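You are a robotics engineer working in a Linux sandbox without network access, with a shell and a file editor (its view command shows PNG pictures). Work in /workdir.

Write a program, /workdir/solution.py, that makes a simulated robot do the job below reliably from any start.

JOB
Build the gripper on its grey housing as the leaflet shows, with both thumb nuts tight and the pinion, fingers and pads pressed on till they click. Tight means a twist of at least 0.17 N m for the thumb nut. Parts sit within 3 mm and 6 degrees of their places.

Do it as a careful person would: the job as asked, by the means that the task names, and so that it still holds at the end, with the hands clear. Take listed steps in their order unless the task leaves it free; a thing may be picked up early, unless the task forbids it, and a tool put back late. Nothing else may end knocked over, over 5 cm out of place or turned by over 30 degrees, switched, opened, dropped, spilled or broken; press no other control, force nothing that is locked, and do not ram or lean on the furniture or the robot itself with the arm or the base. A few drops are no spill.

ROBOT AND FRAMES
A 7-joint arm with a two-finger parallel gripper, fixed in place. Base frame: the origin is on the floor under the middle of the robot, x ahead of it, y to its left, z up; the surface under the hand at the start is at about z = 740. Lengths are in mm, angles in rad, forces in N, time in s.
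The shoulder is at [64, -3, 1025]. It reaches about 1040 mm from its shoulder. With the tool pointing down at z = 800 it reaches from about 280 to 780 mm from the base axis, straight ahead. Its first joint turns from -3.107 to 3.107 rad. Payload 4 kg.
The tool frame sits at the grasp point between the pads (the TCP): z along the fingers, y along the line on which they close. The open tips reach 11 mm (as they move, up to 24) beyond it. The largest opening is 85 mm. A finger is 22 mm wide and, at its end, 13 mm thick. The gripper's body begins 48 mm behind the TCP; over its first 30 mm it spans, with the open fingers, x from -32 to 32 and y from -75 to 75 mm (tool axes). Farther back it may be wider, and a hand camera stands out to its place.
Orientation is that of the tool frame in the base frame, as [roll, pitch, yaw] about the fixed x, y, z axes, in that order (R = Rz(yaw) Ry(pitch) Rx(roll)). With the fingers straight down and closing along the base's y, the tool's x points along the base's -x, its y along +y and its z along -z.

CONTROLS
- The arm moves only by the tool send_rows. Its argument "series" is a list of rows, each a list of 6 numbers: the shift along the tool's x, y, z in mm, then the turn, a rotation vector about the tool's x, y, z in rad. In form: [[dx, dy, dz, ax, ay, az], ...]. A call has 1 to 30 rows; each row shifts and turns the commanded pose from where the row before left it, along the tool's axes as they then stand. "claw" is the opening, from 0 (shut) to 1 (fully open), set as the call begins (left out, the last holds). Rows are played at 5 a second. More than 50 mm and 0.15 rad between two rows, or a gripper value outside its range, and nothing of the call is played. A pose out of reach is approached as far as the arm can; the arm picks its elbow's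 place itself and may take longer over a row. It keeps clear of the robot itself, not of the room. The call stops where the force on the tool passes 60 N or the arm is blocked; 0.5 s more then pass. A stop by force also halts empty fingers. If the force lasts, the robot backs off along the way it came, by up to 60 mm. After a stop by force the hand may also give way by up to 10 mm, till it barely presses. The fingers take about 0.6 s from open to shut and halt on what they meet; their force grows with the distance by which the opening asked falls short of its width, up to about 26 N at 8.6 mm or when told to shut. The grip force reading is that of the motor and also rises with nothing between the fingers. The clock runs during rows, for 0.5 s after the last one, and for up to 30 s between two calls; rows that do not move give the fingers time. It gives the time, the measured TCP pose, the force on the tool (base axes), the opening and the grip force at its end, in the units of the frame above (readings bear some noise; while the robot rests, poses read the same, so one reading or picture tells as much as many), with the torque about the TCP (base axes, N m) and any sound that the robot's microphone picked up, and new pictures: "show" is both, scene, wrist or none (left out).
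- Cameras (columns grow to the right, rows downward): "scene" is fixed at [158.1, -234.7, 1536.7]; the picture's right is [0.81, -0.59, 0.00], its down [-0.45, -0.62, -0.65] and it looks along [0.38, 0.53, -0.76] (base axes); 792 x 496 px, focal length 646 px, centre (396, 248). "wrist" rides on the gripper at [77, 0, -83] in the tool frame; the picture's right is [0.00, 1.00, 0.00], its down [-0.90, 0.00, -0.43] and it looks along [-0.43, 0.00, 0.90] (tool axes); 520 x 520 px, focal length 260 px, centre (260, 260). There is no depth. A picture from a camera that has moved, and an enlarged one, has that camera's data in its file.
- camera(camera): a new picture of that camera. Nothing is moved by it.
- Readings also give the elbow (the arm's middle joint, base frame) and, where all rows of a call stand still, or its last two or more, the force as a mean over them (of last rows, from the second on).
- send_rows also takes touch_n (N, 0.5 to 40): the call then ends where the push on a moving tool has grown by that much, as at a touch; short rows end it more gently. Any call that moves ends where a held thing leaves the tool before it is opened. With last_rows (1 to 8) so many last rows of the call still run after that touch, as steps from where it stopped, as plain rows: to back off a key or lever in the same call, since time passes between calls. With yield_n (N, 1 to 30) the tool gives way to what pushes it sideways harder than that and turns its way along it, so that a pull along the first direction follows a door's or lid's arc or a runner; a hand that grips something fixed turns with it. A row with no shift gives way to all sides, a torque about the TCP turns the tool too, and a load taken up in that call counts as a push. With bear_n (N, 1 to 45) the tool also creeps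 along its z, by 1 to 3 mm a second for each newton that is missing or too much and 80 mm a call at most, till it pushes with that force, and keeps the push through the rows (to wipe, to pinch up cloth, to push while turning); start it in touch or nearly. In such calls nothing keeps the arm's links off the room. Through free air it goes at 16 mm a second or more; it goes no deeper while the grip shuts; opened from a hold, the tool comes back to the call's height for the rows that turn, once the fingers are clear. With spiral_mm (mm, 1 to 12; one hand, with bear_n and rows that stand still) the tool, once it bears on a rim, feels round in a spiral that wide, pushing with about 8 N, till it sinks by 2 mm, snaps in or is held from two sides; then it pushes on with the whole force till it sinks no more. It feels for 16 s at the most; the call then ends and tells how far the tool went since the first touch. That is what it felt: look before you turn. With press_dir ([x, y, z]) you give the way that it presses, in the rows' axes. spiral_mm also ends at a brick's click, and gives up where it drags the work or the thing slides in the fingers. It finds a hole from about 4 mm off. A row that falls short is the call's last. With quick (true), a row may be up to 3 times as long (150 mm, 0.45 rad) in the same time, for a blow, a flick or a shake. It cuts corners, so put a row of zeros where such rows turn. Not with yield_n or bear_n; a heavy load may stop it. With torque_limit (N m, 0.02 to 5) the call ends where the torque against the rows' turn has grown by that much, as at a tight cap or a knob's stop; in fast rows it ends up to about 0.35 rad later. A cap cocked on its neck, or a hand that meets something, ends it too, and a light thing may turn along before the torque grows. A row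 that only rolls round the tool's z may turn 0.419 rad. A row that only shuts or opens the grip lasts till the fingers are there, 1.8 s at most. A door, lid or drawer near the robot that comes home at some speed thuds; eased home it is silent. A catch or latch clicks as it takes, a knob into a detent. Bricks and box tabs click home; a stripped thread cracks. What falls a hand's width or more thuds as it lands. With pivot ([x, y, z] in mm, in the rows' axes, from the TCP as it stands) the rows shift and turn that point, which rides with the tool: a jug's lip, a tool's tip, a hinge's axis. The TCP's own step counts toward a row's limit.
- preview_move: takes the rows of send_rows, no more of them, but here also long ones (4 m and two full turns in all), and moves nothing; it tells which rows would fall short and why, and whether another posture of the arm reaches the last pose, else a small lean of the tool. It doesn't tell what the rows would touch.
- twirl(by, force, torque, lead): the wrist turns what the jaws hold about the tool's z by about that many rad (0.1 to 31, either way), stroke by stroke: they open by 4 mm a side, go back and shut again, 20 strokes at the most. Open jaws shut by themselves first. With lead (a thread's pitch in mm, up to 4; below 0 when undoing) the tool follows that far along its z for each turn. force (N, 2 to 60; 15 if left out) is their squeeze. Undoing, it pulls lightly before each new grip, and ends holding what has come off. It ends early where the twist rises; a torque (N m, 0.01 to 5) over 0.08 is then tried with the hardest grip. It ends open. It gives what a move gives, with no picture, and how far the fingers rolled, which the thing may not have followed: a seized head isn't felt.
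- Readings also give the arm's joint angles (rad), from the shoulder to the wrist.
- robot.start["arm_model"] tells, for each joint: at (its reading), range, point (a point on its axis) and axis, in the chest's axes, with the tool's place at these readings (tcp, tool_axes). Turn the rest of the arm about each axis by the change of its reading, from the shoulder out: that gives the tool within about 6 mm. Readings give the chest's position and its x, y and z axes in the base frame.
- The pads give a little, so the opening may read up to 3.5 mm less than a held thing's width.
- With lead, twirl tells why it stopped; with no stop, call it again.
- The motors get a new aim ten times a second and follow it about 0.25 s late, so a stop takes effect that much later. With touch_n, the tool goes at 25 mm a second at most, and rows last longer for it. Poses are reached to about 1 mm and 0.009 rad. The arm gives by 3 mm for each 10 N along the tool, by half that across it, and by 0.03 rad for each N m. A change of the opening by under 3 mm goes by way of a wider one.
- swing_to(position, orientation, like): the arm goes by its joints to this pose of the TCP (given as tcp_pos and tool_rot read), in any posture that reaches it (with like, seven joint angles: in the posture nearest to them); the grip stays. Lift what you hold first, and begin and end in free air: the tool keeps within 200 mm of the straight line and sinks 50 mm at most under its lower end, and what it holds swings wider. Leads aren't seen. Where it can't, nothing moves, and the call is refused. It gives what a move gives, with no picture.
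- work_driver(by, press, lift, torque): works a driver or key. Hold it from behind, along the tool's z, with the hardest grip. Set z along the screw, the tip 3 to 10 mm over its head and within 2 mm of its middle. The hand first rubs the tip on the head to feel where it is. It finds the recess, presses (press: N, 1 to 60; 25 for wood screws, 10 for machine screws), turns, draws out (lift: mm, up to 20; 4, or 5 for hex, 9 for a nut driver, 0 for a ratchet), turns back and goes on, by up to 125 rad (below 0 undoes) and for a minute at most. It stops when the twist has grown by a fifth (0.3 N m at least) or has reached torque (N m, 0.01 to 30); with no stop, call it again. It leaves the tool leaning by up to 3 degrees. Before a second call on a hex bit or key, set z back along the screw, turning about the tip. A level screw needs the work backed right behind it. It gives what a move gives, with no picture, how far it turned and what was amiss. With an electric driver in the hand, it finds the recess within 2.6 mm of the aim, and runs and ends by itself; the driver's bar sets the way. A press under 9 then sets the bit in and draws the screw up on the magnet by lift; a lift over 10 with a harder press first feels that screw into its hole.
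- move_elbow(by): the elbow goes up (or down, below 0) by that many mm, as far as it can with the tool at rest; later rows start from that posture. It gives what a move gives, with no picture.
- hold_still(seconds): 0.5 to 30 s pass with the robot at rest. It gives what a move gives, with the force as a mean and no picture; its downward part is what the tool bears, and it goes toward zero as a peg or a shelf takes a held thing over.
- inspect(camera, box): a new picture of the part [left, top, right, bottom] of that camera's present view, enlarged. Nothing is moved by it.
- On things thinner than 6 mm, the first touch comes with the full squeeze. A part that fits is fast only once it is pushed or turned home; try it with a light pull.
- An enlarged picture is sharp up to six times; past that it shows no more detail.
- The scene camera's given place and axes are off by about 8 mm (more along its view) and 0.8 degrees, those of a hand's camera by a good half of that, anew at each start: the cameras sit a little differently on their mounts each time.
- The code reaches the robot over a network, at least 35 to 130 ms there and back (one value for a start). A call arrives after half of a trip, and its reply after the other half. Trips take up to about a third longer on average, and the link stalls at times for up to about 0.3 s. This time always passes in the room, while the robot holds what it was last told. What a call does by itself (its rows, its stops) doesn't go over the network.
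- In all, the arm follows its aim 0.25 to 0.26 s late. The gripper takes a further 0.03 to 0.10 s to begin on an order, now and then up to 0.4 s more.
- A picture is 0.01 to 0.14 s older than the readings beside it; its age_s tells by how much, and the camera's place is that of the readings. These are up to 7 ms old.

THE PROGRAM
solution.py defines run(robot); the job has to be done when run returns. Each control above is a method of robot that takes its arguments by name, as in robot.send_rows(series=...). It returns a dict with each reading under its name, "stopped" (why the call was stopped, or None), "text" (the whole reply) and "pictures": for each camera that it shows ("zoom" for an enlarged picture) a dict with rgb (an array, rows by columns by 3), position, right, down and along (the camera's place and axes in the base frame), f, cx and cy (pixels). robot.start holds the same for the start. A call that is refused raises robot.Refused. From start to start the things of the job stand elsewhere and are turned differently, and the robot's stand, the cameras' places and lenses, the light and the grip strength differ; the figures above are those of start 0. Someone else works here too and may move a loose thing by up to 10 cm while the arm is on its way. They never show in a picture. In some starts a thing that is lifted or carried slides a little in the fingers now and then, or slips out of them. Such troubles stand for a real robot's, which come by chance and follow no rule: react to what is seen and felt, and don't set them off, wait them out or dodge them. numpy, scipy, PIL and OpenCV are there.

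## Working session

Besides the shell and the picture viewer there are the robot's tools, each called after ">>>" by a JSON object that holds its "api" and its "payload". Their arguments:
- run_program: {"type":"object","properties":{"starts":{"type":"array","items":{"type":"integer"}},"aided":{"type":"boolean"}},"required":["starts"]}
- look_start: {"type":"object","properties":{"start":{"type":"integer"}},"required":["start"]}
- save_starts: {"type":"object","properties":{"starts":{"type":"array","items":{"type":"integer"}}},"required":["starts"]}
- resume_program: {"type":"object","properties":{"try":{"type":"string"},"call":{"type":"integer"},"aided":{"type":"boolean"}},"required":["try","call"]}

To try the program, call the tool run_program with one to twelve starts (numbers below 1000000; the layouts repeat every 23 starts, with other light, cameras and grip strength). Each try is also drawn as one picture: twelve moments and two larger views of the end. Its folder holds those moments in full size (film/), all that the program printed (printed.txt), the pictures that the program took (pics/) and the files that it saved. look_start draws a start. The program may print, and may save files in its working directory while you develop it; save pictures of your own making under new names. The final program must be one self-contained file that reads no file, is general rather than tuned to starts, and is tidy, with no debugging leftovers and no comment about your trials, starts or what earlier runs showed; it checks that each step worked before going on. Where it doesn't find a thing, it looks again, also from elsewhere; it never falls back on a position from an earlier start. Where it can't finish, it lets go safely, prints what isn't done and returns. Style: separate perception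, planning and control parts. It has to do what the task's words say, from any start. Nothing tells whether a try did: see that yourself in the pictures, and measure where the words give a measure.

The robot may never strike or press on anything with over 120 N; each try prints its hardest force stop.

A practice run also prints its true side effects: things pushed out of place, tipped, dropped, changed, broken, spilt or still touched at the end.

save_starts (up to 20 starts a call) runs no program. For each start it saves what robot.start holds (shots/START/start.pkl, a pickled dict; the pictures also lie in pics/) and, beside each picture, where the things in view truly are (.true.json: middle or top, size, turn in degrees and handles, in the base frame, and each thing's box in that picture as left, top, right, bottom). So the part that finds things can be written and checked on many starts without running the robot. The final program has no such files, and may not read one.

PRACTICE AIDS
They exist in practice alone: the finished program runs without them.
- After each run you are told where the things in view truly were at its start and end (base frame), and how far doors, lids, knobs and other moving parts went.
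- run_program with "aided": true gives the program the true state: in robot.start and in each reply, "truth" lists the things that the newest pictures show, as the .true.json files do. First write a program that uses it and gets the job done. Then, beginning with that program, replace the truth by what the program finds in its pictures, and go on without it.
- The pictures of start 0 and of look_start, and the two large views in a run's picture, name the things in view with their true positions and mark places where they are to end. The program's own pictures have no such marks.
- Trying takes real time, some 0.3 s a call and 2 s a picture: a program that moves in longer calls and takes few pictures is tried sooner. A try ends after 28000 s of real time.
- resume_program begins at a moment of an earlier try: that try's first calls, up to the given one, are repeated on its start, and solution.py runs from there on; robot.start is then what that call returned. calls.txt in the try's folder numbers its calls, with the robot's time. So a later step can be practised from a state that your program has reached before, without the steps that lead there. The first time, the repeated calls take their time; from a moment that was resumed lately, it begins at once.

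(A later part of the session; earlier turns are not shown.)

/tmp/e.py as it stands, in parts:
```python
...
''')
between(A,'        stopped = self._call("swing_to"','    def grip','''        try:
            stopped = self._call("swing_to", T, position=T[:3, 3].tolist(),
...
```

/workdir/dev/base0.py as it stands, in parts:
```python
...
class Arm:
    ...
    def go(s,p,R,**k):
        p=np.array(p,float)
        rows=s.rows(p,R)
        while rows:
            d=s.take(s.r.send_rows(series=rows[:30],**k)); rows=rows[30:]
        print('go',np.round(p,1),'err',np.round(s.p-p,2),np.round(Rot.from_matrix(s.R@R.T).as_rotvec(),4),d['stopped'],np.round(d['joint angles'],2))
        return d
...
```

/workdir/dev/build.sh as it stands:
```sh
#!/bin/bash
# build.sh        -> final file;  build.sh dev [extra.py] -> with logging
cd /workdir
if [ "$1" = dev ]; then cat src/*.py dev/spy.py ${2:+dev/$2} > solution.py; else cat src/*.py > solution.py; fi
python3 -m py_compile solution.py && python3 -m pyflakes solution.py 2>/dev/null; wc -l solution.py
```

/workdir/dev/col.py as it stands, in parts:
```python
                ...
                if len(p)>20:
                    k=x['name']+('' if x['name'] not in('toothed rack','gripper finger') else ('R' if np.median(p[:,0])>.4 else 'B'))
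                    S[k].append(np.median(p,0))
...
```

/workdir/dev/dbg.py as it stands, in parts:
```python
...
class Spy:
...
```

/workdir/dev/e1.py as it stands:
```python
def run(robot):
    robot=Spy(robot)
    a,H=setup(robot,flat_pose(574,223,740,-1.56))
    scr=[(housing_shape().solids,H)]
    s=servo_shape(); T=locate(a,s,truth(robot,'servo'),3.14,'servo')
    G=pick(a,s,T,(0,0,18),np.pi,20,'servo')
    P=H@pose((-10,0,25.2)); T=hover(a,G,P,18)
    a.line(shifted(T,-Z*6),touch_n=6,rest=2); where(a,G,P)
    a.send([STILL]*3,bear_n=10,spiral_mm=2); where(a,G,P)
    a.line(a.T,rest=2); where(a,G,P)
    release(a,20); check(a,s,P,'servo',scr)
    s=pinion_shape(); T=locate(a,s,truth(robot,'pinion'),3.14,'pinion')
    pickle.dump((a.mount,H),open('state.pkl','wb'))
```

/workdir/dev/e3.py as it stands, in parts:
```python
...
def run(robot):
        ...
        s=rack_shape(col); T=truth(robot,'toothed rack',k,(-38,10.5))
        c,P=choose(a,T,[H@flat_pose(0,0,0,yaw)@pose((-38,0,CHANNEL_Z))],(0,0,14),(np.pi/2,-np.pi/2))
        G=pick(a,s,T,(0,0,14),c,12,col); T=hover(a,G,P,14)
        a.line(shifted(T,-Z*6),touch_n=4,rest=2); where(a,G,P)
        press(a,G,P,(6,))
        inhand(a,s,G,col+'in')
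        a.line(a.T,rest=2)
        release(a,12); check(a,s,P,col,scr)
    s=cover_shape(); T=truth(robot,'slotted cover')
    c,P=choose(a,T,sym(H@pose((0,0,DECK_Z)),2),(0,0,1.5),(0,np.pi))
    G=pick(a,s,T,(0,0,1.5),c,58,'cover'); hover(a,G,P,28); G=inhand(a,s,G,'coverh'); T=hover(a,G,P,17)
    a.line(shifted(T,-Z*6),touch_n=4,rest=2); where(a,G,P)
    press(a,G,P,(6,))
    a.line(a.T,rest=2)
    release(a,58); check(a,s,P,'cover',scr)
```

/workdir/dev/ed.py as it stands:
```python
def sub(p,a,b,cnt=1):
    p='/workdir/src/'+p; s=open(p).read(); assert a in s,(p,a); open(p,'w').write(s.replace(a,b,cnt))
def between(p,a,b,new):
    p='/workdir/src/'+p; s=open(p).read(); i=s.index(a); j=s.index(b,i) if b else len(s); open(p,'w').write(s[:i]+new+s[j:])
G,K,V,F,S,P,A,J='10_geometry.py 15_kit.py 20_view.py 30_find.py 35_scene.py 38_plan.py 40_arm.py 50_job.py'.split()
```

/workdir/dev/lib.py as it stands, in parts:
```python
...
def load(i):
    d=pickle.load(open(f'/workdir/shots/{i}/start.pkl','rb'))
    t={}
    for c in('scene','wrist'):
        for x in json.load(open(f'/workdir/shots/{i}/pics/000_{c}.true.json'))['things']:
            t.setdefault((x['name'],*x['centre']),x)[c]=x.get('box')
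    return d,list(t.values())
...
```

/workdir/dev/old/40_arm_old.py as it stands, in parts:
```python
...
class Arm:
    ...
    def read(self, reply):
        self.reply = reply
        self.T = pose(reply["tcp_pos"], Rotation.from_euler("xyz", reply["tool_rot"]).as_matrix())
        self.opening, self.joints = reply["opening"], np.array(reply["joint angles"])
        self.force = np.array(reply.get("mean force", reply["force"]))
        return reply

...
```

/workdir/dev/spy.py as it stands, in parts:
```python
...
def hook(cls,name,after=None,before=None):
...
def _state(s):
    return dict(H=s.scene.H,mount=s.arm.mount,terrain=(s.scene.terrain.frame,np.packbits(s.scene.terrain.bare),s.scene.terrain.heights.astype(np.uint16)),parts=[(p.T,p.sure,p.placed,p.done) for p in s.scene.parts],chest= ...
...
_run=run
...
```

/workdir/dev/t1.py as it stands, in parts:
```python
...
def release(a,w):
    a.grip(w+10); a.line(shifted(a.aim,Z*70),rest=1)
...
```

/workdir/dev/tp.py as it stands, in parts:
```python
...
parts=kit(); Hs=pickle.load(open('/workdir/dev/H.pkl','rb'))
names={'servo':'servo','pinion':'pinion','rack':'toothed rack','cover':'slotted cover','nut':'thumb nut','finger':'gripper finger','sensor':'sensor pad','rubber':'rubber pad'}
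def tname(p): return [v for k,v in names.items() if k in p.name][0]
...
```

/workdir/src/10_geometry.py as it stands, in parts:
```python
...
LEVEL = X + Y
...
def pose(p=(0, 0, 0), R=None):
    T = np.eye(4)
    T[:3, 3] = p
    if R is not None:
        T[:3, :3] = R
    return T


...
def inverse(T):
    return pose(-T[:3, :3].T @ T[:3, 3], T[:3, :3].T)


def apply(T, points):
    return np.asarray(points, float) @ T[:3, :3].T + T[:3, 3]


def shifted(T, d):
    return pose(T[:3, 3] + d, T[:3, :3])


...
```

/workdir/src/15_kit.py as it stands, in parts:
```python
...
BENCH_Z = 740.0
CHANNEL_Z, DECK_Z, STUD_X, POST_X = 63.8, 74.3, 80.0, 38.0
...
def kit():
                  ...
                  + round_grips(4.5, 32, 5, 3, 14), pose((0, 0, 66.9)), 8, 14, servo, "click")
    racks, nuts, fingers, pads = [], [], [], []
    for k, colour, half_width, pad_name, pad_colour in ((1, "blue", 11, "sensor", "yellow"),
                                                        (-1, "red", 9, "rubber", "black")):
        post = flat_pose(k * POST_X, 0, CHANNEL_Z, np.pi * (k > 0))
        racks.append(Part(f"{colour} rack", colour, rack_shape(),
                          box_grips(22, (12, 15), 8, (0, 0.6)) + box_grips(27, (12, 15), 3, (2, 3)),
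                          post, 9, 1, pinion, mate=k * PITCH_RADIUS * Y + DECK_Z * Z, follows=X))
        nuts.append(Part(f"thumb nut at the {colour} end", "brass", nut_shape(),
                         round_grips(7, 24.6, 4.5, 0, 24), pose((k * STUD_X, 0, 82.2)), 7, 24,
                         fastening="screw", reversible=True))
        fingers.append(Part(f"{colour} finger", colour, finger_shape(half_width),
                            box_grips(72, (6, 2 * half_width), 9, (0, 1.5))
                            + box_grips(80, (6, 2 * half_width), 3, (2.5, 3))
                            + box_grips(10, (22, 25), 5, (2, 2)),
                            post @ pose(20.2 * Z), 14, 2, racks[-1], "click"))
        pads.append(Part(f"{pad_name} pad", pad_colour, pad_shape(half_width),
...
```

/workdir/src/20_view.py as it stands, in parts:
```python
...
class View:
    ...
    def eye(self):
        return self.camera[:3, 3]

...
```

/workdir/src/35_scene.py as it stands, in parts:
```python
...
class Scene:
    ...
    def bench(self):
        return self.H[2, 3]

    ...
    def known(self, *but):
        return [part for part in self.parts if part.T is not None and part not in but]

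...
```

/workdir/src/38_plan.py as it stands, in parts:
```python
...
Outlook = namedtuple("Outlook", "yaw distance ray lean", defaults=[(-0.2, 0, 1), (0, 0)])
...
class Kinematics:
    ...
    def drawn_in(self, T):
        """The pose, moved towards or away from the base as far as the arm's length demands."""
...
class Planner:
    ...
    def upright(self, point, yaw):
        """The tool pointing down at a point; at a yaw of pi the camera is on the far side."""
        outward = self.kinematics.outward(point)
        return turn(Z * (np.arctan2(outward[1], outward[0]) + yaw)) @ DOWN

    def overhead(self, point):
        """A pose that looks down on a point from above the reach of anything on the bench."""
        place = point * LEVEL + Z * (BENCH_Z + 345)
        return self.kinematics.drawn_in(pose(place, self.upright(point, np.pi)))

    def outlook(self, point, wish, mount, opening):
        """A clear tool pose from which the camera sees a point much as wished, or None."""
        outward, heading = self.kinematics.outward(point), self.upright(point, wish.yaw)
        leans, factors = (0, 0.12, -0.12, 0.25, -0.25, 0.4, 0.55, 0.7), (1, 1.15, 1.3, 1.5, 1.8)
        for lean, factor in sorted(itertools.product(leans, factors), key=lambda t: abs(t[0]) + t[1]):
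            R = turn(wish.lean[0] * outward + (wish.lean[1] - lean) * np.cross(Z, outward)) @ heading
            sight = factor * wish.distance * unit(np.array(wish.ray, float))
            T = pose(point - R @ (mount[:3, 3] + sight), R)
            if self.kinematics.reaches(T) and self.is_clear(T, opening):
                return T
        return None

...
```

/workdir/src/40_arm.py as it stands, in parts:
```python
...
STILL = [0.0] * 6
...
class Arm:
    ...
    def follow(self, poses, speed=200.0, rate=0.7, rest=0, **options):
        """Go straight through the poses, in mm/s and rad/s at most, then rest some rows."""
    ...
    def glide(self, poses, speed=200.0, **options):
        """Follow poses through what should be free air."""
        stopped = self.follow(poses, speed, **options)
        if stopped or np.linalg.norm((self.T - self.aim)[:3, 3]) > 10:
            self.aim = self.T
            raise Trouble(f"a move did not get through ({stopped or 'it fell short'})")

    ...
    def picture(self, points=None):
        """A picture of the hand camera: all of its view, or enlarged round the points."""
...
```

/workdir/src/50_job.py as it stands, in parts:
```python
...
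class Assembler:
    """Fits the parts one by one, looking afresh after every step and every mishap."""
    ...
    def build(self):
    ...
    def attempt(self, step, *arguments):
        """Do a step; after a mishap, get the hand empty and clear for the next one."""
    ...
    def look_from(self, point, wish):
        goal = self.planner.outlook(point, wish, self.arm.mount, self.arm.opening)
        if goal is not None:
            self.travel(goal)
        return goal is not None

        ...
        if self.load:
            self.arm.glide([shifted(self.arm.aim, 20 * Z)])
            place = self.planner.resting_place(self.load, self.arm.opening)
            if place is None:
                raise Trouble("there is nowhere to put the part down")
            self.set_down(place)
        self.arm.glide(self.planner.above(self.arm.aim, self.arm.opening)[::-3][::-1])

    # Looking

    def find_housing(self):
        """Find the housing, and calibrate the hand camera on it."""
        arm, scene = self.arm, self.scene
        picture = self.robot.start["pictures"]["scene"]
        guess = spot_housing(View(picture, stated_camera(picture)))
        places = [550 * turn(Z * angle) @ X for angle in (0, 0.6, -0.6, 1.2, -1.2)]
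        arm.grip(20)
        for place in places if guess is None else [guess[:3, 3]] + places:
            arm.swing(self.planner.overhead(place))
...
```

```bash
cd /workdir/dev; PYTHONPATH=. python3 /tmp/e.py; cat > /tmp/e2.py <<'EOF'
from ed import *
between(J,'def run(robot):',None,'''def run(robot):
    assembler = Assembler(robot)
    try:
        assembler.build()
    except (GiveUp, Trouble) as reason:
        print(f"Stopped: {reason}.")
    finally:
        assembler.withdraw()
        missing = [part.name for part in assembler.scene.parts if not part.done]
        print("Not done: " + ", ".join(missing) if missing else "The gripper is built.")
''')
sub(J,'''    # Looking

''','''    def withdraw(self):
        """End with the hand empty and well above the bench."""
        arm = self.arm
        with contextlib.suppress(GiveUp):
            if self.scene.H is not None:
                self.attempt(self.clear_hand)
        with contextlib.suppress(Trouble):
            if self.load:
                arm.follow([shifted(arm.aim, Z * (self.scene.bench - arm.aim[2, 3]))], touch_n=3)
                self.release()
        with contextlib.suppress(Trouble):
            arm.glide([self.planner.raised(arm.aim)], 100)

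    # Looking

''')
sub(P,'''    def overhead(self, point):''','''    def raised(self, T):
        """The pose lifted out of the reach of anything on the bench."""
        return self.kinematics.drawn_in(shifted(T, Z * max(0.0, BENCH_Z + 345 - T[2, 3])))

    def overhead(self, point):''')
between(P,'        """A pose that looks down on a point from above the reach','    def outlook','''        return self.raised(pose(point * LEVEL, self.upright(point, np.pi)))

''')
EOF
PYTHONPATH=. python3 /tmp/e2.py
cat > drops.py <<'EOF'

# ---- harness: let go of the part at a random moment of the carry ----
DROP=dict(mode='collect',p=0.0,tmin=3.5,tmax=12.5,repeat=3)
class Dropper:
    def __init__(s,r):
        s.r=r; s.start=r.start; s.Refused=r.Refused; s.at=None; s.t=0; s.o=85; s.truth=[]
        s.rng=np.random.default_rng(int(abs(r.start['tcp_pos'][0]*10+r.start['tcp_pos'][1]*1000))+DROP.get('seed',0))
    def __getattr__(s,k):
        f=getattr(s.r,k)
        def g(**a):
            if s.at is not None and k in('send_rows','swing_to') and 'claw' not in a:
                rows=a.get('series',[]); need=int((s.at-s.t)*5)
                if need<len(rows) or need<=0:
                    s.at=None; i=max(0,need); b={x:y for x,y in a.items() if x=='touch_n'}
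                    if i and rows: d=f(series=rows[:i],**b)
                    s.r.send_rows(series=rows[i:i+3] if rows and not b else [STILL],claw=min(1,(s.o+5)/85)); d=s.r.send_rows(series=[STILL]); 
                    d=dict(s.r.send_rows(series=[STILL],claw=0) if 0 else d); d['stopped']='the held thing left the tool (HARNESS)'; print('  HARNESS drop at',d['tcp_pos']); s.dropped=True
                    s.t=d['time_s']; return d
            d=f(**a); s.t=d.get('time_s',s.t); s.o=d.get('opening',s.o)
            if d.get('truth') and k in('camera','inspect'): s.truth=d['truth']
            return d
        return g
_TN={'servo':'servo','pinion':'pinion','rack':'toothed rack','cover':'slotted cover','nut':'thumb nut','finger':'gripper finger','sensor':'sensor pad','rubber':'rubber pad'}
_cnt={}
def _arm_drop(s,r,fits,t,part,grasp):
    D=s.robot.r; k=s.scene.parts.index(part); n=_cnt.get(k,0)
    if not hasattr(D,'target'): D.target=DROP['target'](D) if 'target' in DROP else int(D.rng.integers(11)); print('  HARNESS target',D.target)
    if (k==D.target and n<DROP['repeat']) or (n==0 and D.rng.random()<DROP['p']):
        _cnt[k]=n+1; D.at=D.t+D.rng.uniform(DROP['tmin'],DROP['tmax'])-1.5
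hook(Assembler,'pick',_arm_drop)
def _disarm(s,*a): s.robot.r.at=None
hook(Assembler,'release',before=_disarm)
hook(Assembler,'insert',before=_disarm)
class Collected(BaseException): pass
def _vrec(a,v): return dict(rgb=cv2.imencode('.png',v.rgb)[1],camera=v.camera,tool=a.T,opening=a.opening,f=v.f,cx=v.centre[0]+.5,cy=v.centre[1]+.5)
def _collect(s,part):
    D=s.robot.r
    if not getattr(D,'dropped',False) or part.placed: return
    D.dropped=False
    if DROP['mode']!='collect': return
    name=[v for k,v in _TN.items() if k in part.name][0]; sc=s.scene; a=s.arm; wide=[]; close=[]; T=[]
    others=[p for p in sc.known(part) if [v for k,v in _TN.items() if k in p.name][0]==name]
    for yaw in (0,1.6,-1.6):
        if s.look_from(apply(sc.H,CHANNEL_Z*Z) if yaw else (part.place*LEVEL+Z*sc.bench),Outlook(np.pi+yaw,280 if yaw else 380,(-0.3,0,1) if yaw else (-.1,0,1))):
            wide.append(_vrec(a,a.picture())); T+=[x for x in D.truth if x['name']==name and all(np.linalg.norm(np.array(x['centre'])-o.place)>6 for o in others)]
    print('  HARNESS truth',part.name,T[:1],T and np.round(apply(inverse(sc.H),T[0]['centre'])))
    if not T: raise Collected
    c=np.array(T[0]['centre'],float)
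    if np.linalg.norm(apply(inverse(sc.H),c)[:2]/(150,100))<1.4:
        for w in [Outlook(np.pi,230,(0,0,1))]+[Outlook(np.pi+y,210,(-0.42,0,1),) for y in (0,1.57,-1.57,2.7)]:
            if s.look_from(c,w): close.append(_vrec(a,a.picture(c+(part.shape.radius+15)*np.vstack([np.eye(3),-np.eye(3)]))))
    pickle.dump(dict(state=_state(s),k=sc.parts.index(part),truth=T[0],wide=wide,close=close),gzip.open(f'drop{s.robot.n:04d}.pkl.gz','wb'))
    if T[0]['foot_top_z'][0]>742 or _cnt.get(D.target,0)>=DROP['repeat']: raise Collected
hook(Assembler,'fetch',before=_collect)
def _stop(s,r,fits,t,part):
    if DROP['mode']=='collect' and s.scene.parts.index(part)==getattr(s.robot.r,'target',-1): raise Collected
hook(Assembler,'finish',_stop)
def run(robot):
    try: _run(Spy(Dropper(robot)))
    except Collected: pass
    except Exception: print(traceback.format_exc())
    print('cpu',time.process_time())
EOF
cat > drop_a.py <<'EOF'
exec('')
EOF
rm drop_a.py; python3 - <<'EOF'
import pickle
for i in range(23):
    d=pickle.load(open(f'/workdir/shots/{i}/start.pkl','rb')); print(i,d['tcp_pos'],end='; ')
EOF
```

```text
0 [311.6, 338.0, 1077.2]; 1 [435.4, 41.4, 1050.0]; 2 [441.5, 129.4, 1073.5]; 3 [533.0, -105.4, 1025.5]; 4 [250.5, 385.6, 1077.3]; 5 [514.6, 70.8, 1030.8]; 6 [454.2, 72.6, 1026.3]; 7 [300.3, -381.8, 1068.2]; 8 [205.9, 411.2, 1046.0]; 9 [424.2, 31.1, 1073.8]; 10 [470.5, 271.8, 1077.9]; 11 [150.0, 344.9, 1103.0]; 12 [452.2, 82.5, 1073.1]; 13 [312.1, 337.7, 1036.2]; 14 [418.4, 190.5, 1040.0]; 15 [183.4, 421.5, 1037.2]; 16 [257.1, -381.0, 1086.3]; 17 [400.4, 139.0, 1035.4]; 18 [329.6, 320.7, 1103.8]; 19 [459.3, 0.9, 1029.3]; 20 [454.7, 51.4, 1080.1]; 21 [67.2, 370.2, 1086.3]; 22 [480.1, 254.7, 1037.2]; 
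```

```bash
cd /workdir/dev; python3 - <<'EOF'
import pickle
L=[pickle.load(open(f'/workdir/shots/{i}/start.pkl','rb'))['tcp_pos'] for i in range(23)]
s=open('drops.py').read()
s=s.replace("class Dropper:",f"_TCP={L}\ndef _layout(D): return int(np.linalg.norm(np.array(_TCP)-D.start['tcp_pos'],axis=1).argmin())\nDROP['target']=lambda D:_layout(D)%11\nclass Dropper:")
open('drops.py','w').write(s)
EOF
./build.sh dev drops.py
```

```text
2210 solution.py
```

>>> {"api": "run_program", "payload": {"starts": [0,1,2,4,5,11], "aided": true}}

```text
start 0: the program ran to its end; ended at 1470 s after 426 calls; force stops 0; side effects: none; picture: runs/025_start0/film.png
truly, at the start (base frame, mm): servo middle [670.0, 104.0, 764.0], turned 35.0 degrees; slotted cover middle [407.0, 291.0, 744.0], turned -11.0 degrees; toothed rack middle [542.0, 411.0, 757.0], turned 92.0 degrees; toothed rack middle [443.0, 130.0, 757.0], turned -150.0 degrees; pinion middle [655.0, 439.0, 749.0], turned 7.0 degrees; gripper finger middle [417.0, 553.0, 783.0], turned -137.0 degrees; rubber pad middle [479.0, 476.0, 752.0], turned -86.0 degrees; thumb nut middle [655.0, -7.0, 747.0], turned -10.0 degrees; gripper finger middle [518.0, 35.0, 783.0], turned 54.0 degrees; sensor pad middle [575.0, -100.0, 752.0], turned 160.0 degrees; thumb nut middle [610.0, 94.0, 747.0], turned 4.0 degrees
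truly, at the end (base frame, mm): servo middle [572.0, 230.0, 790.0], turned -90.0 degrees; slotted cover middle [572.0, 221.0, 819.0], turned 90.0 degrees; toothed rack middle [561.0, 221.0, 821.0], turned -90.0 degrees; toothed rack middle [582.0, 220.0, 821.0], turned 90.0 degrees; pinion middle [572.0, 220.0, 816.0], turned -39.0 degrees; gripper finger middle [417.0, 553.0, 783.0], turned -137.0 degrees; rubber pad middle [479.0, 476.0, 752.0], turned -86.0 degrees; thumb nut middle [572.0, 140.0, 830.0], turned 58.0 degrees; gripper finger middle [518.0, 35.0, 783.0], turned 54.0 degrees; sensor pad middle [575.0, -100.0, 752.0], turned 160.0 degrees; thumb nut middle [622.0, 45.0, 752.0], turned 29.0 degrees; leaflet middle [875.0, 290.0, 873.0], turned -88.0 degrees
ting thumb nut at the red end 413.4s None
Trouble: there is no way to take the thumb nut at the red end.
    #410 send_1  t=1395 p=[615.2, 43.8, 884.0] F=[-0.17, 0.01, -0.1] M=0.0 o=0.1 j3=0.00 j7=0.01
== thumb nut at the red end (call 410, t=1395, cpu 9713)
    #411 swing  t=1397 p=[580.7, 40.4, 986.1] F=[-0.8, -0.6, 0.0] M=-0.01 o=0.1 j3=-0.00 j7=0.01
  tell thumb nut at the red end 0.99/0.98/0.87 n=8 0.8s ([622.6, 45.1, 752.3], -152, 90) [124, 52, -25, -22, 120, 51, 54, 123] d091_tell_thumb_nut_a
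  looked 1.3s unsure: []
    #414 swing  t=1400 p=[614.4, 42.7, 884.0] F=[-0.3, -1.0, 0.1] M=0.04 o=0.1 j3=0.00 j7=0.01
  looked 0.2s unsure: []
  confirm thumb nut at the red end 0.99/1.00/0.85 ([0.05, -0.4, -0.59], [0.006, 0.001, 0.0]) d092_confirm_thumb_nut_a
  fitting thumb nut at the red end 0.0s None
== thumb nut at the red end (call 416, t=1400, cpu 9715)
  shifting thumb nut at the red end 383.2s None
  fitting thumb nut at the red end 0.0s None
  shifting thumb nut at the red end 340.2s None
Trouble: there is no way to take the thumb nut at the red end.
    #417 send_1  t=1431 p=[614.2, 43.4, 884.0] F=[-0.17, 0.31, 0.38] M=0.0 o=0.1 j3=0.00 j7=0.01
== thumb nut at the red end (call 417, t=1431, cpu 10438)
    #418 swing  t=1432 p=[581.1, 39.5, 986.4] F=[1.0, -1.0, -0.1] M=0.0 o=0.1 j3=-0.00 j7=0.01
  tell thumb nut at the red end 0.96/0.98/0.87 n=8 0.9s ([623.3, 45.3, 752.3], -152, 90) [116, 47, -26, -13, 118, 47, 47, 116] d093_tell_thumb_nut_a
  looked 1.3s unsure: []
    #421 swing  t=1435 p=[615.0, 43.0, 883.8] F=[0.0, -0.7, -0.3] M=0.0 o=0.1 j3=-0.00 j7=0.01
  looked 0.2s unsure: []
  confirm thumb nut at the red end 0.99/1.00/0.84 ([0.09, -0.65, 0.16], [0.008, 0.001, 0.0]) d094_confirm_thumb_nut_a
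  fitting thumb nut at the red end 0.0s None
== thumb nut at the red end (call 423, t=1435, cpu 10440)
  shifting thumb nut at the red end 397.9s None
  fitting thumb nut at the red end 0.0s None
  shifting thumb nut at the red end 433.8s None
Trouble: there is no way to take the thumb nut at the red end.
    #424 send_1  t=1466 p=[615.0, 43.1, 884.1] F=[0.06, 0.04, -0.11] M=0.04 o=0.1 j3=-0.00 j7=0.01
Stopped: the thumb nut at the red end could not be fitted.
    #425 send_1  t=1467 p=[615.0, 43.1, 884.1] F=[0.47, -0.1, 0.12] M=-0.03 o=0.1 j3=-0.00 j7=0.01
    #426 send_11  t=1470 p=[613.6, 44.5, 1086.5] F=[0.0, 0.5, 0.1] M=-0.01 o=0.1 j3=0.00 j7=0.01
Not done: thumb nut at the red end, blue finger, red finger, sensor pad, rubber pad
cpu 11272.06587888

start 1: the program ran to its end; ended at 1296 s after 441 calls; force stops 0; side effects: none; picture: runs/025_start1/film.png
truly, at the start (base frame, mm): servo middle [449.0, 433.0, 764.0], turned 36.0 degrees; slotted cover middle [580.0, 420.0, 744.0], turned -45.0 degrees; toothed rack middle [336.0, 344.0, 757.0], turned -172.0 degrees; toothed rack middle [662.0, 160.0, 757.0], turned -12.0 degrees; pinion middle [561.0, 239.0, 749.0], turned 39.0 degrees; gripper finger middle [379.0, 518.0, 783.0], turned -48.0 degrees; rubber pad middle [503.0, 521.0, 752.0], turned 58.0 degrees; thumb nut middle [487.0, 140.0, 747.0], turned -179.0 degrees; gripper finger middle [613.0, 490.0, 783.0], turned 42.0 degrees; sensor pad middle [710.0, 397.0, 752.0], turned -132.0 degrees; thumb nut middle [580.0, 59.0, 747.0], turned -176.0 degrees
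truly, at the end (base frame, mm): servo middle [525.0, 355.0, 790.0], turned -45.0 degrees; slotted cover middle [531.0, 348.0, 819.0], turned -45.0 degrees; toothed rack middle [524.0, 341.0, 821.0], turned -45.0 degrees; toothed rack middle [539.0, 355.0, 821.0], turned 135.0 degrees; pinion middle [532.0, 348.0, 816.0], turned -173.0 degrees; gripper finger middle [505.0, 375.0, 867.0], turned -45.0 degrees; rubber pad middle [505.0, 375.0, 904.0], turned 135.0 degrees; thumb nut middle [588.0, 291.0, 830.0], turned -128.0 degrees; gripper finger middle [558.0, 321.0, 867.0], turned 135.0 degrees; sensor pad middle [558.0, 321.0, 904.0], turned -45.0 degrees; thumb nut middle [475.0, 404.0, 830.0], turned -90.0 degrees; leaflet middle [801.0, 571.0, 873.0], turned -44.0 degrees
wing  t=1253 p=[502.2, 520.8, 881.0] F=[1.2, -0.5, 0.1] M=0.0 o=30.3 j3=0.01 j7=-1.41
    #421 send_3 touch_n=8 t=1257 p=[503.2, 519.8, 796.5] F=[0.1, 0.0, -0.1] M=0.01 o=30.3 j3=0.01 j7=-1.41
  confirm rubber pad 0.87/0.96/1.00 ([-0.15, -0.05, -0.0], [-0.0, -0.0, -0.008]) d073_confirm_rubber_pad
    #423 swing  t=1258 p=[502.6, 521.0, 796.6] F=[-0.2, -0.4, -0.5] M=-0.02 o=30.3 j3=0.02 j7=-1.42
    #424 send_7 touch_n=5 t=1260 p=[502.6, 520.7, 769.9] F=[0.0, 0.0, 0.2] M=0.01 o=30.3 j3=0.02 j7=-1.42
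    #425 send_1 claw=0 t=1261 p=[502.5, 520.7, 770.0] F=[0.09, -0.17, 0.02] M=0.04 o=16.1 j3=0.02 j7=-1.42
    #426 send_2  t=1262 p=[501.4, 521.9, 794.5] F=[0.0, 0.2, -0.3] M=0.01 o=16.1 j3=0.02 j7=-1.42
    #427 send_21  t=1267 p=[505.6, 375.2, 962.9] F=[-0.2, 0.0, 0.8] M=-0.02 o=16.1 j3=-0.27 j7=-0.03
    #428 swing  t=1269 p=[505.0, 375.1, 962.0] F=[0.0, -0.7, -0.8] M=-0.03 o=16.1 j3=0.00 j7=0.09
    #429 send_1 touch_n=8 t=1270 p=[505.3, 375.3, 950.0] F=[-0.4, -0.4, -0.5] M=0.0 o=16.1 j3=0.00 j7=0.09
  inhand rubber pad [('0.77/0.86/0.84', [-0.06, 0.05, -0.24], [0.0, 0.0, -0.0]), ('0.83/0.94/0.84', [-0.14, 0.2, -0.16], [0.0, 0.0, -0.014]), ('0.91/0.92/0.84', [-0.02, 0.05, -0.02], [0.0, 0.025, -0.0]), ('0.52/0.58/1.00', [8.79, -0.11, 3.22], [0.0, 0.345, 0.0])] d074_hand_rubber_pad
    #431 swing  t=1271 p=[505.5, 375.5, 943.2] F=[-0.3, 0.1, 1.0] M=-0.01 o=16.1 j3=0.00 j7=0.09
    #432 send_11 touch_n=3 t=1274 p=[506.2, 376.7, 922.3] F=[0.5, 0.7, 1.0] M=0.0 o=16.1 j3=0.00 j7=0.09 heard: snap stopped in row 11: TOUCH; t
  insert True ([0.3, -0.95, 0.44], [-0.002, 0.0, 0.001]) ['snap']
    #433 send_1 claw=0.284 t=1275 p=[506.2, 376.7, 922.4] F=[0.09, -0.12, 0.29] M=0.01 o=23.9 j3=0.00 j7=0.09
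    #434 send_2  t=1276 p=[508.0, 376.8, 947.4] F=[-0.1, 0.6, 0.1] M=-0.01 o=23.9 j3=0.00 j7=0.09
== rubber pad (call 434, t=1276, cpu 120)
    #435 send_1  t=1277 p=[506.8, 376.8, 973.3] F=[0.0, 0.5, -1.2] M=-0.01 o=23.9 j3=-0.00 j7=0.09
    #436 swing  t=1282 p=[507.4, 369.1, 996.8] F=[-0.5, -1.3, -0.7] M=0.02 o=23.9 j3=-0.02 j7=1.57
    #438 swing  t=1293 p=[503.6, 382.9, 996.7] F=[-0.1, 1.1, -0.1] M=-0.04 o=23.9 j3=0.04 j7=-1.56
  onseat rubber pad 0.99/1.00/1.00 views=2 off [-0.43, 0.15, 1.13] [0.1, -0.1, 0.1] d075_seat_rubber_pad
    #440 send_1  t=1294 p=[503.7, 382.8, 996.7] F=[0.21, 0.11, 0.03] M=0.01 o=23.9 j3=0.04 j7=-1.56
    #441 send_5  t=1296 p=[504.8, 381.7, 1084.1] F=[0.1, -0.6, -1.3] M=0.01 o=23.9 j3=0.04 j7=-1.56
The gripper is built.
cpu 120.541060232

start 2: the program ran to its end; ended at 1250 s after 284 calls; force stops 0; side effects: none; picture: runs/025_start2/film.png
truly, at the start (base frame, mm): servo middle [571.0, 263.0, 764.0], turned 10.0 degrees; slotted cover middle [665.0, 106.0, 744.0], turned 119.0 degrees; toothed rack middle [427.0, 193.0, 757.0], turned -79.0 degrees; toothed rack middle [608.0, -74.0, 757.0], turned 126.0 degrees; pinion middle [630.0, 320.0, 749.0], turned 64.0 degrees; gripper finger middle [350.0, 170.0, 783.0], turned 3.0 degrees; rubber pad middle [472.0, 463.0, 752.0], turned 132.0 degrees; thumb nut middle [491.0, -139.0, 747.0], turned 71.0 degrees; gripper finger middle [320.0, 90.0, 783.0], turned 69.0 degrees; sensor pad middle [390.0, -8.0, 752.0], turned -8.0 degrees; thumb nut middle [720.0, -31.0, 747.0], turned -77.0 degrees
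truly, at the end (base frame, mm): slotted cover middle [522.0, 120.0, 819.0], turned -90.0 degrees; toothed rack middle [512.0, 120.0, 821.0], turned -90.0 degrees; toothed rack middle [533.0, 120.0, 821.0], turned 90.0 degrees; pinion middle [522.0, 120.0, 816.0], turned 38.0 degrees; gripper finger middle [350.0, 170.0, 783.0], turned 3.0 degrees; rubber pad middle [472.0, 463.0, 752.0], turned 132.0 degrees; thumb nut middle [491.0, -139.0, 747.0], turned 71.0 degrees; gripper finger middle [320.0, 90.0, 783.0], turned 69.0 degrees; sensor pad middle [390.0, -8.0, 752.0], turned -8.0 degrees; thumb nut middle [720.0, -31.0, 747.0], turned -77.0 degrees
swing  t=1091 p=[625.4, 307.1, 1042.0] F=[0.0, -0.1, -1.0] M=0.03 o=0.1 j3=0.03 j7=-1.19
  tell cover 0.44/0.74/0.89 n=12 6.9s ([855.7, 306.9, 769.9], 9, 90) [79, 68, -293, -33, -144, -135, -144, -135, 70, 68, 72, 67] d061_tell_cover
  tell cover 0.38/0.55/0.42 n=12 6.6s ([988.9, 457.1, 769.9], 90, 90) [28, 12, -345, -356, -10, -21, -67, -17, -158, 17, 27, 20] d062_tell_cover
  looked 30.4s unsure: ['cover']
    #266 swing  t=1125 p=[657.8, -79.5, 1043.8] F=[-0.1, 0.1, 0.6] M=0.01 o=0.1 j3=0.01 j7=-1.19
  tell cover 0.07/0.11/0.17 n=12 6.8s ([-13.8, 535.3, 834.9], -41, 90) [-238, -166, -199, -204, -96, -107, -72, -117, -145, -156, -146, -156] d063_tell_cover
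  tell cover 0.15/0.18/0.09 n=12 6.8s ([1012.5, 634.4, 834.9], 105, 90) [-181, -166, -266, -222, -59, -64, -51, -46, -74, -80, -84, -74] d064_tell_cover
  tell cover 0.01/0.00/0.47 n=12 7.2s ([177.0, 330.5, 834.9], 45, 90) [-435, -445, -179, -378, -197, -206, -125, -125, -224, -237, -237, -219] d065_tell_cover
  looked 30.1s unsure: ['cover']
    #271 swing  t=1159 p=[398.5, -80.2, 1044.1] F=[0.1, 0.7, 0.1] M=0.0 o=0.1 j3=0.04 j7=-1.19
  tell cover 0.28/0.40/0.22 n=12 7.2s ([794.5, 603.2, 769.9], 0, 90) [-550, -445, -190, -172, -65, -83, -70, -74, -32, -32, -32, -32] d066_tell_cover
  tell cover 0.35/0.39/0.44 n=12 7.5s ([835.2, 304.5, 769.9], 75, 90) [-259, -289, -171, -358, -37, -46, -62, -60, -32, -46, -48, -37] d067_tell_cover
  looked 29.9s unsure: ['cover']
    #275 swing  t=1193 p=[396.2, 324.2, 1043.9] F=[0.3, 1.0, -0.1] M=-0.01 o=0.1 j3=-0.01 j7=-1.20
  looked 7.1s unsure: ['cover']
    #277 swing  t=1202 p=[478.2, 516.8, 1035.5] F=[0.1, -1.3, -1.0] M=-0.02 o=0.1 j3=-0.03 j7=-1.21
  tell cover 0.38/0.50/0.18 n=12 6.6s ([733.6, 936.7, 834.9], -71, 90) [-152, -170, -67, -82, -3, 1, 4, 2, -197, -143, -207, -144] d068_tell_cover
  looked 20.5s unsure: ['cover']
    #280 swing  t=1228 p=[527.3, -334.1, 1043.3] F=[-0.1, 0.5, 0.2] M=-0.02 o=0.1 j3=0.04 j7=-1.18
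  tell cover 0.42/0.75/0.40 n=11 6.5s ([159.6, -346.8, 744.9], 90, 0) [76, 76, 76, -30, -36, -30, -34, -127, -123, -127, -123] d069_tell_cover
  looked 20.0s unsure: ['cover']
Stopped: the cover was not found.
    #283 send_1  t=1249 p=[527.6, -333.8, 1043.5] F=[-0.18, -0.45, 0.28] M=-0.05 o=0.1 j3=0.04 j7=-1.18
    #284 send_3  t=1250 p=[527.1, -334.3, 1084.4] F=[0.1, 0.0, -0.2] M=-0.02 o=0.1 j3=0.04 j7=-1.18
Not done: cover, thumb nut at the blue end, thumb nut at the red end, blue finger, red finger, sensor pad, rubber pad
cpu 771.03014235

start 4: the program ran to its end; ended at 1203 s after 413 calls; force stops 0; side effects: none; picture: runs/025_start4/film.png
truly, at the start (base frame, mm): servo middle [640.0, 454.0, 764.0], turned 146.0 degrees; slotted cover middle [646.0, 253.0, 744.0], turned 104.0 degrees; toothed rack middle [476.0, 179.0, 757.0], turned -30.0 degrees; toothed rack middle [695.0, -214.0, 757.0], turned -53.0 degrees; pinion middle [498.0, 330.0, 749.0], turned 2.0 degrees; gripper finger middle [456.0, 276.0, 783.0], turned 28.0 degrees; rubber pad middle [758.0, 209.0, 752.0], turned 179.0 degrees; thumb nut middle [402.0, 74.0, 747.0], turned 111.0 degrees; gripper finger middle [724.0, -4.0, 783.0], turned 166.0 degrees; sensor pad middle [456.0, -3.0, 752.0], turned 13.0 degrees; thumb nut middle [554.0, -48.0, 747.0], turned 166.0 degrees
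truly, at the end (base frame, mm): slotted cover middle [572.0, 120.0, 819.0], turned 90.0 degrees; toothed rack middle [561.0, 120.0, 821.0], turned -90.0 degrees; toothed rack middle [583.0, 119.0, 821.0], turned 90.0 degrees; pinion middle [572.0, 120.0, 816.0], turned -12.0 degrees; gripper finger middle [572.0, 158.0, 867.0], turned -90.0 degrees; rubber pad middle [572.0, 158.0, 904.0], turned -90.0 degrees; thumb nut middle [572.0, 200.0, 830.0], turned 168.0 degrees; gripper finger middle [572.0, 81.0, 867.0], turned 90.0 degrees; sensor pad middle [572.0, 81.0, 904.0], turned 90.0 degrees; thumb nut middle [572.0, 40.0, 830.0], turned -87.0 degrees; leaflet middle [890.0, 206.0, 873.0], turned -88.0 degrees
[441.1, 308.2, 881.2] F=[0.1, -0.7, 0.1] M=-0.03 o=30.4 j3=0.04 j7=-1.44
    #393 send_3 touch_n=8 t=1167 p=[440.6, 308.2, 796.5] F=[-0.1, -0.2, 0.2] M=-0.03 o=30.4 j3=0.02 j7=-1.45
  confirm rubber pad 0.97/0.98/1.00 ([-0.02, -0.12, -0.0], [-0.0, -0.0, -0.0]) d072_confirm_rubber_pad
    #395 swing  t=1168 p=[440.9, 308.5, 797.0] F=[0.0, 0.5, 0.0] M=0.03 o=30.4 j3=0.02 j7=-1.45
    #396 send_7 touch_n=5 t=1170 p=[440.9, 308.5, 770.1] F=[0.4, 0.4, 0.2] M=0.03 o=30.4 j3=0.02 j7=-1.44
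    #397 send_1 claw=0 t=1171 p=[441.0, 308.5, 770.2] F=[-0.22, -0.15, 0.12] M=0.02 o=15.9 j3=0.02 j7=-1.44
    #398 send_2  t=1172 p=[440.7, 307.4, 795.0] F=[-0.8, 0.9, -0.7] M=0.03 o=15.9 j3=0.02 j7=-1.44
    #399 send_17  t=1176 p=[571.4, 157.5, 960.5] F=[0.9, 0.1, 0.4] M=0.03 o=15.9 j3=-0.14 j7=-0.36
    #400 swing  t=1177 p=[571.2, 157.7, 962.0] F=[-0.4, -0.7, 0.9] M=0.01 o=15.9 j3=-0.00 j7=-0.30
    #401 send_1 touch_n=8 t=1178 p=[571.7, 157.3, 949.5] F=[0.0, 0.4, -0.5] M=-0.01 o=15.9 j3=-0.00 j7=-0.30
  inhand rubber pad [('0.74/0.82/1.00', [-0.11, -0.05, -0.32], [0.0, 0.0, -0.0]), ('0.80/0.91/0.97', [-0.26, 0.07, -0.17], [0.0, 0.0, -0.01]), ('0.91/0.92/1.00', [-0.19, -0.04, -0.04], [0.0, 0.017, -0.0]), ('0.81/0.80/0.84', [-1.26, -0.18, 2.02], [-0.0, 0.03, 0.0])] d073_hand_rubber_pad
    #403 swing  t=1180 p=[571.7, 157.7, 943.3] F=[0.1, 0.4, 0.0] M=-0.03 o=15.9 j3=-0.00 j7=-0.29
    #404 send_11 touch_n=3 t=1183 p=[572.7, 157.5, 922.5] F=[0.3, 0.3, 0.5] M=0.01 o=15.9 j3=-0.00 j7=-0.29 heard: snap stopped in row 11: TOUCH; t
  insert True ([0.13, -0.88, 0.44], [-0.005, 0.0, -0.0]) ['snap']
    #405 send_1 claw=0.281 t=1184 p=[571.3, 157.5, 922.9] F=[0.03, 0.01, 0.33] M=-0.01 o=23.9 j3=-0.00 j7=-0.29
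    #406 send_2  t=1185 p=[572.2, 157.6, 948.4] F=[0.9, -0.6, 0.2] M=-0.01 o=23.9 j3=-0.00 j7=-0.29
== rubber pad (call 406, t=1185, cpu 121)
    #407 send_1  t=1186 p=[572.2, 157.5, 959.8] F=[2.3, 0.4, -1.0] M=0.02 o=23.9 j3=-0.00 j7=-0.29
    #408 swing  t=1190 p=[570.5, 159.4, 1005.6] F=[0.3, 0.2, 0.9] M=-0.01 o=23.9 j3=0.03 j7=-1.56
    #410 swing  t=1200 p=[574.2, 155.7, 1006.1] F=[-0.3, -0.7, -1.3] M=0.0 o=23.9 j3=-0.01 j7=1.57
  onseat rubber pad 0.97/1.00/1.00 views=2 off [0.44, -0.41, 0.89] [0.2, -0.1, 0.1] d074_seat_rubber_pad
    #412 send_1  t=1201 p=[574.1, 155.7, 1005.9] F=[-0.02, -0.39, -0.08] M=-0.04 o=23.9 j3=-0.01 j7=1.57
    #413 send_4  t=1203 p=[574.2, 156.2, 1084.5] F=[1.0, -0.2, -0.1] M=0.0 o=23.9 j3=-0.02 j7=1.57
The gripper is built.
cpu 121.666232768

start 5: the program ran to its end; ended at 1265 s after 388 calls; force stops 0; side effects: none; picture: runs/025_start5/film.png
truly, at the start (base frame, mm): servo middle [419.0, 275.0, 764.0], turned -173.0 degrees; slotted cover middle [645.0, 319.0, 744.0], turned -84.0 degrees; toothed rack middle [435.0, 476.0, 757.0], turned 176.0 degrees; toothed rack middle [557.0, -176.0, 757.0], turned 155.0 degrees; pinion middle [639.0, 517.0, 749.0], turned -73.0 degrees; gripper finger middle [357.0, 161.0, 783.0], turned 42.0 degrees; rubber pad middle [485.0, 385.0, 752.0], turned 142.0 degrees; thumb nut middle [562.0, 16.0, 747.0], turned -18.0 degrees; gripper finger middle [474.0, -49.0, 783.0], turned 42.0 degrees; sensor pad middle [620.0, -96.0, 752.0], turned 138.0 degrees; thumb nut middle [668.0, 1.0, 747.0], turned -67.0 degrees; leaflet middle [846.0, 192.0, 873.0], turned -88.0 degrees
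truly, at the end (base frame, mm): servo middle [522.0, 230.0, 790.0], turned -90.0 degrees; slotted cover middle [522.0, 221.0, 819.0], turned -90.0 degrees; toothed rack middle [511.0, 221.0, 821.0], turned -90.0 degrees; toothed rack middle [533.0, 221.0, 821.0], turned 90.0 degrees; pinion middle [522.0, 220.0, 816.0], turned -90.0 degrees; gripper finger middle [522.0, 259.0, 867.0], turned 90.0 degrees; rubber pad middle [522.0, 259.0, 904.0], turned 90.0 degrees; thumb nut middle [522.0, 140.0, 830.0], turned 41.0 degrees; gripper finger middle [522.0, 183.0, 867.0], turned 90.0 degrees; sensor pad middle [522.0, 183.0, 904.0], turned 90.0 degrees; thumb nut middle [522.0, 300.0, 830.0], turned 16.0 degrees; leaflet middle [846.0, 192.0, 873.0], turned -88.0 degrees
485.4, 384.9, 881.7] F=[0.1, -0.8, -0.6] M=-0.01 o=30.3 j3=-0.02 j7=0.17
    #368 send_3 touch_n=8 t=1229 p=[483.8, 385.2, 797.1] F=[0.6, 0.1, 0.3] M=0.01 o=30.3 j3=-0.02 j7=0.16
  confirm rubber pad 0.87/0.98/1.00 ([-0.04, -0.6, -0.0], [-0.0, 0.0, -0.003]) d065_confirm_rubber_pad
    #370 swing  t=1230 p=[485.3, 384.9, 797.3] F=[0.3, -0.2, 0.6] M=0.0 o=30.3 j3=-0.02 j7=0.16
    #371 send_7 touch_n=5 t=1232 p=[485.5, 385.5, 769.7] F=[0.3, -0.2, -0.8] M=-0.04 o=30.3 j3=-0.02 j7=0.16
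    #372 send_1 claw=0 t=1233 p=[485.5, 385.5, 769.9] F=[-0.13, -0.13, -0.15] M=-0.02 o=15.9 j3=-0.02 j7=0.16
    #373 send_2  t=1234 p=[485.3, 385.1, 795.6] F=[0.4, -0.6, -0.7] M=0.0 o=15.9 j3=-0.02 j7=0.16
    #374 send_16  t=1238 p=[521.6, 258.0, 961.3] F=[0.3, -0.5, -0.5] M=-0.01 o=15.9 j3=0.19 j7=-0.42
    #375 swing  t=1239 p=[522.3, 259.3, 961.5] F=[0.9, 0.3, 0.0] M=-0.03 o=15.9 j3=-0.00 j7=-0.50
    #376 send_1 touch_n=8 t=1240 p=[521.8, 258.5, 949.4] F=[-0.1, -0.6, -0.8] M=0.03 o=15.9 j3=0.00 j7=-0.50
  inhand rubber pad [('0.77/0.80/1.00', [-0.05, 0.02, 0.18], [0.0, 0.0, 0.0]), ('0.85/0.89/0.89', [-0.13, -0.07, 0.28], [-0.0, 0.0, 0.007]), ('0.83/0.83/1.00', [-0.2, 0.02, 0.59], [0.0, 0.015, 0.0]), ('0.85/0.84/1.00', [-1.05, 0.09, 2.34], [0.0, 0.023, -0.001])] d066_hand_rubber_pad
    #378 swing  t=1242 p=[522.2, 259.0, 943.2] F=[0.7, -0.3, -0.3] M=-0.02 o=15.9 j3=0.00 j7=-0.50
    #379 send_11 touch_n=3 t=1245 p=[522.2, 258.9, 922.7] F=[0.2, -0.1, -1.3] M=0.0 o=15.9 j3=-0.00 j7=-0.50 heard: snap stopped in row 11: TOUCH; t
  insert True ([0.11, 0.01, 0.82], [0.002, -0.002, 0.002]) ['snap']
    #380 send_1 claw=0.281 t=1246 p=[522.3, 258.9, 923.0] F=[0.3, -0.22, -0.1] M=-0.03 o=23.9 j3=0.00 j7=-0.50
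    #381 send_2  t=1247 p=[521.9, 258.7, 948.7] F=[-0.2, 0.4, -0.6] M=0.03 o=23.9 j3=0.00 j7=-0.50
== rubber pad (call 381, t=1247, cpu 180)
    #382 send_1  t=1248 p=[521.7, 258.5, 960.1] F=[-0.8, 0.6, -0.5] M=-0.05 o=23.9 j3=0.00 j7=-0.50
    #383 swing  t=1252 p=[518.4, 260.8, 993.2] F=[-0.3, -0.4, 0.7] M=0.01 o=23.9 j3=0.02 j7=-1.56
    #385 swing  t=1262 p=[525.3, 256.8, 992.3] F=[-0.3, -0.2, -0.7] M=0.01 o=23.9 j3=-0.06 j7=1.55
  onseat rubber pad 0.93/0.98/1.00 views=2 off [-0.85, -0.06, 1.11] [-0.1, -0.1, -0.2] d067_seat_rubber_pad
    #387 send_1  t=1263 p=[525.2, 256.9, 992.4] F=[-0.11, 0.06, 0.25] M=-0.03 o=23.9 j3=-0.06 j7=1.55
    #388 send_5  t=1265 p=[525.1, 256.2, 1085.4] F=[0.1, 0.8, 0.8] M=0.02 o=23.9 j3=-0.04 j7=1.57
The gripper is built.
cpu 180.846909227

start 11: the program ran to its end; ended at 1224 s after 417 calls; force stops 0; side effects: none; picture: runs/025_start11/film.png
truly, at the start (base frame, mm): servo middle [251.0, 568.0, 764.0], turned -125.0 degrees; slotted cover middle [498.0, 549.0, 744.0], turned -169.0 degrees; toothed rack middle [299.0, 416.0, 757.0], turned -35.0 degrees; toothed rack middle [681.0, 442.0, 757.0], turned 134.0 degrees; pinion middle [334.0, 503.0, 749.0], turned 5.0 degrees; gripper finger middle [328.0, 299.0, 783.0], turned 80.0 degrees; rubber pad middle [342.0, 702.0, 752.0], turned 150.0 degrees; thumb nut middle [614.0, 434.0, 747.0], turned -73.0 degrees; gripper finger middle [659.0, 344.0, 783.0], turned -48.0 degrees; sensor pad middle [567.0, 284.0, 752.0], turned 0.0 degrees; thumb nut middle [506.0, 314.0, 747.0], turned -167.0 degrees
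truly, at the end (base frame, mm): slotted cover middle [461.0, 419.0, 819.0], turned -45.0 degrees; toothed rack middle [453.0, 412.0, 821.0], turned -45.0 degrees; toothed rack middle [469.0, 426.0, 821.0], turned 135.0 degrees; pinion middle [461.0, 419.0, 816.0], turned 31.0 degrees; gripper finger middle [433.0, 446.0, 867.0], turned 135.0 degrees; rubber pad middle [433.0, 446.0, 904.0], turned 135.0 degrees; thumb nut middle [518.0, 362.0, 830.0], turned -18.0 degrees; gripper finger middle [488.0, 392.0, 867.0], turned -45.0 degrees; sensor pad middle [488.0, 392.0, 904.0], turned -45.0 degrees; thumb nut middle [405.0, 475.0, 830.0], turned 0.0 degrees; leaflet middle [695.0, 669.0, 873.0], turned -46.0 degrees
458.4, 880.4] F=[-0.5, -0.6, -0.2] M=0.0 o=29.9 j3=-0.02 j7=-0.02
    #397 send_3 touch_n=8 t=1186 p=[234.0, 458.6, 795.3] F=[0.2, -0.1, -0.2] M=0.01 o=29.9 j3=-0.02 j7=-0.03
  confirm rubber pad 0.89/0.97/1.00 ([-0.74, 0.48, 0.0], [-0.0, 0.0, -0.016]) d068_confirm_rubber_pad
    #399 swing  t=1187 p=[234.7, 457.6, 796.8] F=[-0.7, -0.4, 0.7] M=-0.03 o=29.9 j3=-0.02 j7=-0.04
    #400 send_7 touch_n=5 t=1189 p=[234.8, 457.9, 768.4] F=[0.5, -0.3, 0.2] M=-0.01 o=29.9 j3=0.00 j7=-0.03
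    #401 send_1 claw=0 t=1190 p=[234.8, 457.9, 768.4] F=[-0.11, -0.15, -0.34] M=0.02 o=16.0 j3=0.00 j7=-0.03
    #402 send_2  t=1192 p=[233.7, 457.0, 793.4] F=[1.2, 0.5, 0.2] M=-0.01 o=16.0 j3=-0.00 j7=-0.03
    #403 send_17  t=1196 p=[436.0, 444.7, 960.6] F=[-0.3, -0.6, 0.6] M=0.02 o=16.0 j3=0.12 j7=-0.03
    #404 swing  t=1197 p=[434.0, 447.0, 960.8] F=[0.0, 0.8, 1.0] M=-0.01 o=16.0 j3=-0.01 j7=-0.09
    #405 send_1 touch_n=8 t=1198 p=[434.4, 447.2, 948.2] F=[0.5, 0.5, -0.4] M=-0.01 o=16.0 j3=-0.01 j7=-0.09
  inhand rubber pad [('0.68/0.76/1.00', [-0.11, -0.02, -0.13], [0.0, 0.0, -0.0]), ('0.81/0.91/0.86', [-0.24, 0.19, 0.02], [0.0, 0.0, -0.017]), ('0.79/0.78/1.00', [-0.27, -0.03, 0.28], [0.0, 0.019, -0.0]), ('0.86/0.86/1.00', [-0.84, -0.03, 1.34], [0.0, 0.024, -0.0])] d069_hand_rubber_pad
    #407 swing  t=1200 p=[435.3, 446.9, 942.4] F=[0.7, -0.7, 0.3] M=0.02 o=16.0 j3=-0.01 j7=-0.09
    #408 send_10 touch_n=3 t=1202 p=[434.6, 447.9, 920.9] F=[0.8, 0.1, 0.7] M=0.03 o=16.0 j3=-0.01 j7=-0.09 heard: snap stopped in row 10: TOUCH; t
  insert True ([0.63, -0.12, -0.81], [-0.005, 0.003, 0.001]) ['snap']
    #409 send_1 claw=0.282 t=1204 p=[433.9, 448.2, 920.8] F=[0.16, -0.23, -0.02] M=0.03 o=24.0 j3=-0.02 j7=-0.09
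    #410 send_2  t=1204 p=[436.0, 447.8, 946.3] F=[0.3, 0.2, 0.0] M=-0.01 o=24.0 j3=-0.02 j7=-0.09
== rubber pad (call 410, t=1204, cpu 121)
    #411 send_1  t=1205 p=[434.3, 447.7, 969.9] F=[0.7, -0.2, -0.1] M=-0.01 o=24.0 j3=-0.02 j7=-0.09
    #412 swing  t=1210 p=[431.3, 450.8, 997.8] F=[0.2, 0.1, 0.5] M=-0.03 o=24.0 j3=0.01 j7=-1.57
    #414 swing  t=1221 p=[435.4, 443.0, 997.6] F=[0.6, 0.2, 0.8] M=0.01 o=24.0 j3=-0.02 j7=1.57
  onseat rubber pad 0.99/1.00/1.00 views=2 off [-1.52, -0.23, 0.46] [0.2, -0.2, 0.1] d070_seat_rubber_pad
    #416 send_1  t=1222 p=[435.4, 443.0, 997.6] F=[-0.19, -0.02, 0.07] M=-0.04 o=24.0 j3=-0.02 j7=1.57
    #417 send_5  t=1224 p=[435.4, 443.8, 1085.7] F=[0.8, 0.2, 0.0] M=-0.03 o=24.0 j3=-0.03 j7=1.57
The gripper is built.
cpu 121.837514232
```

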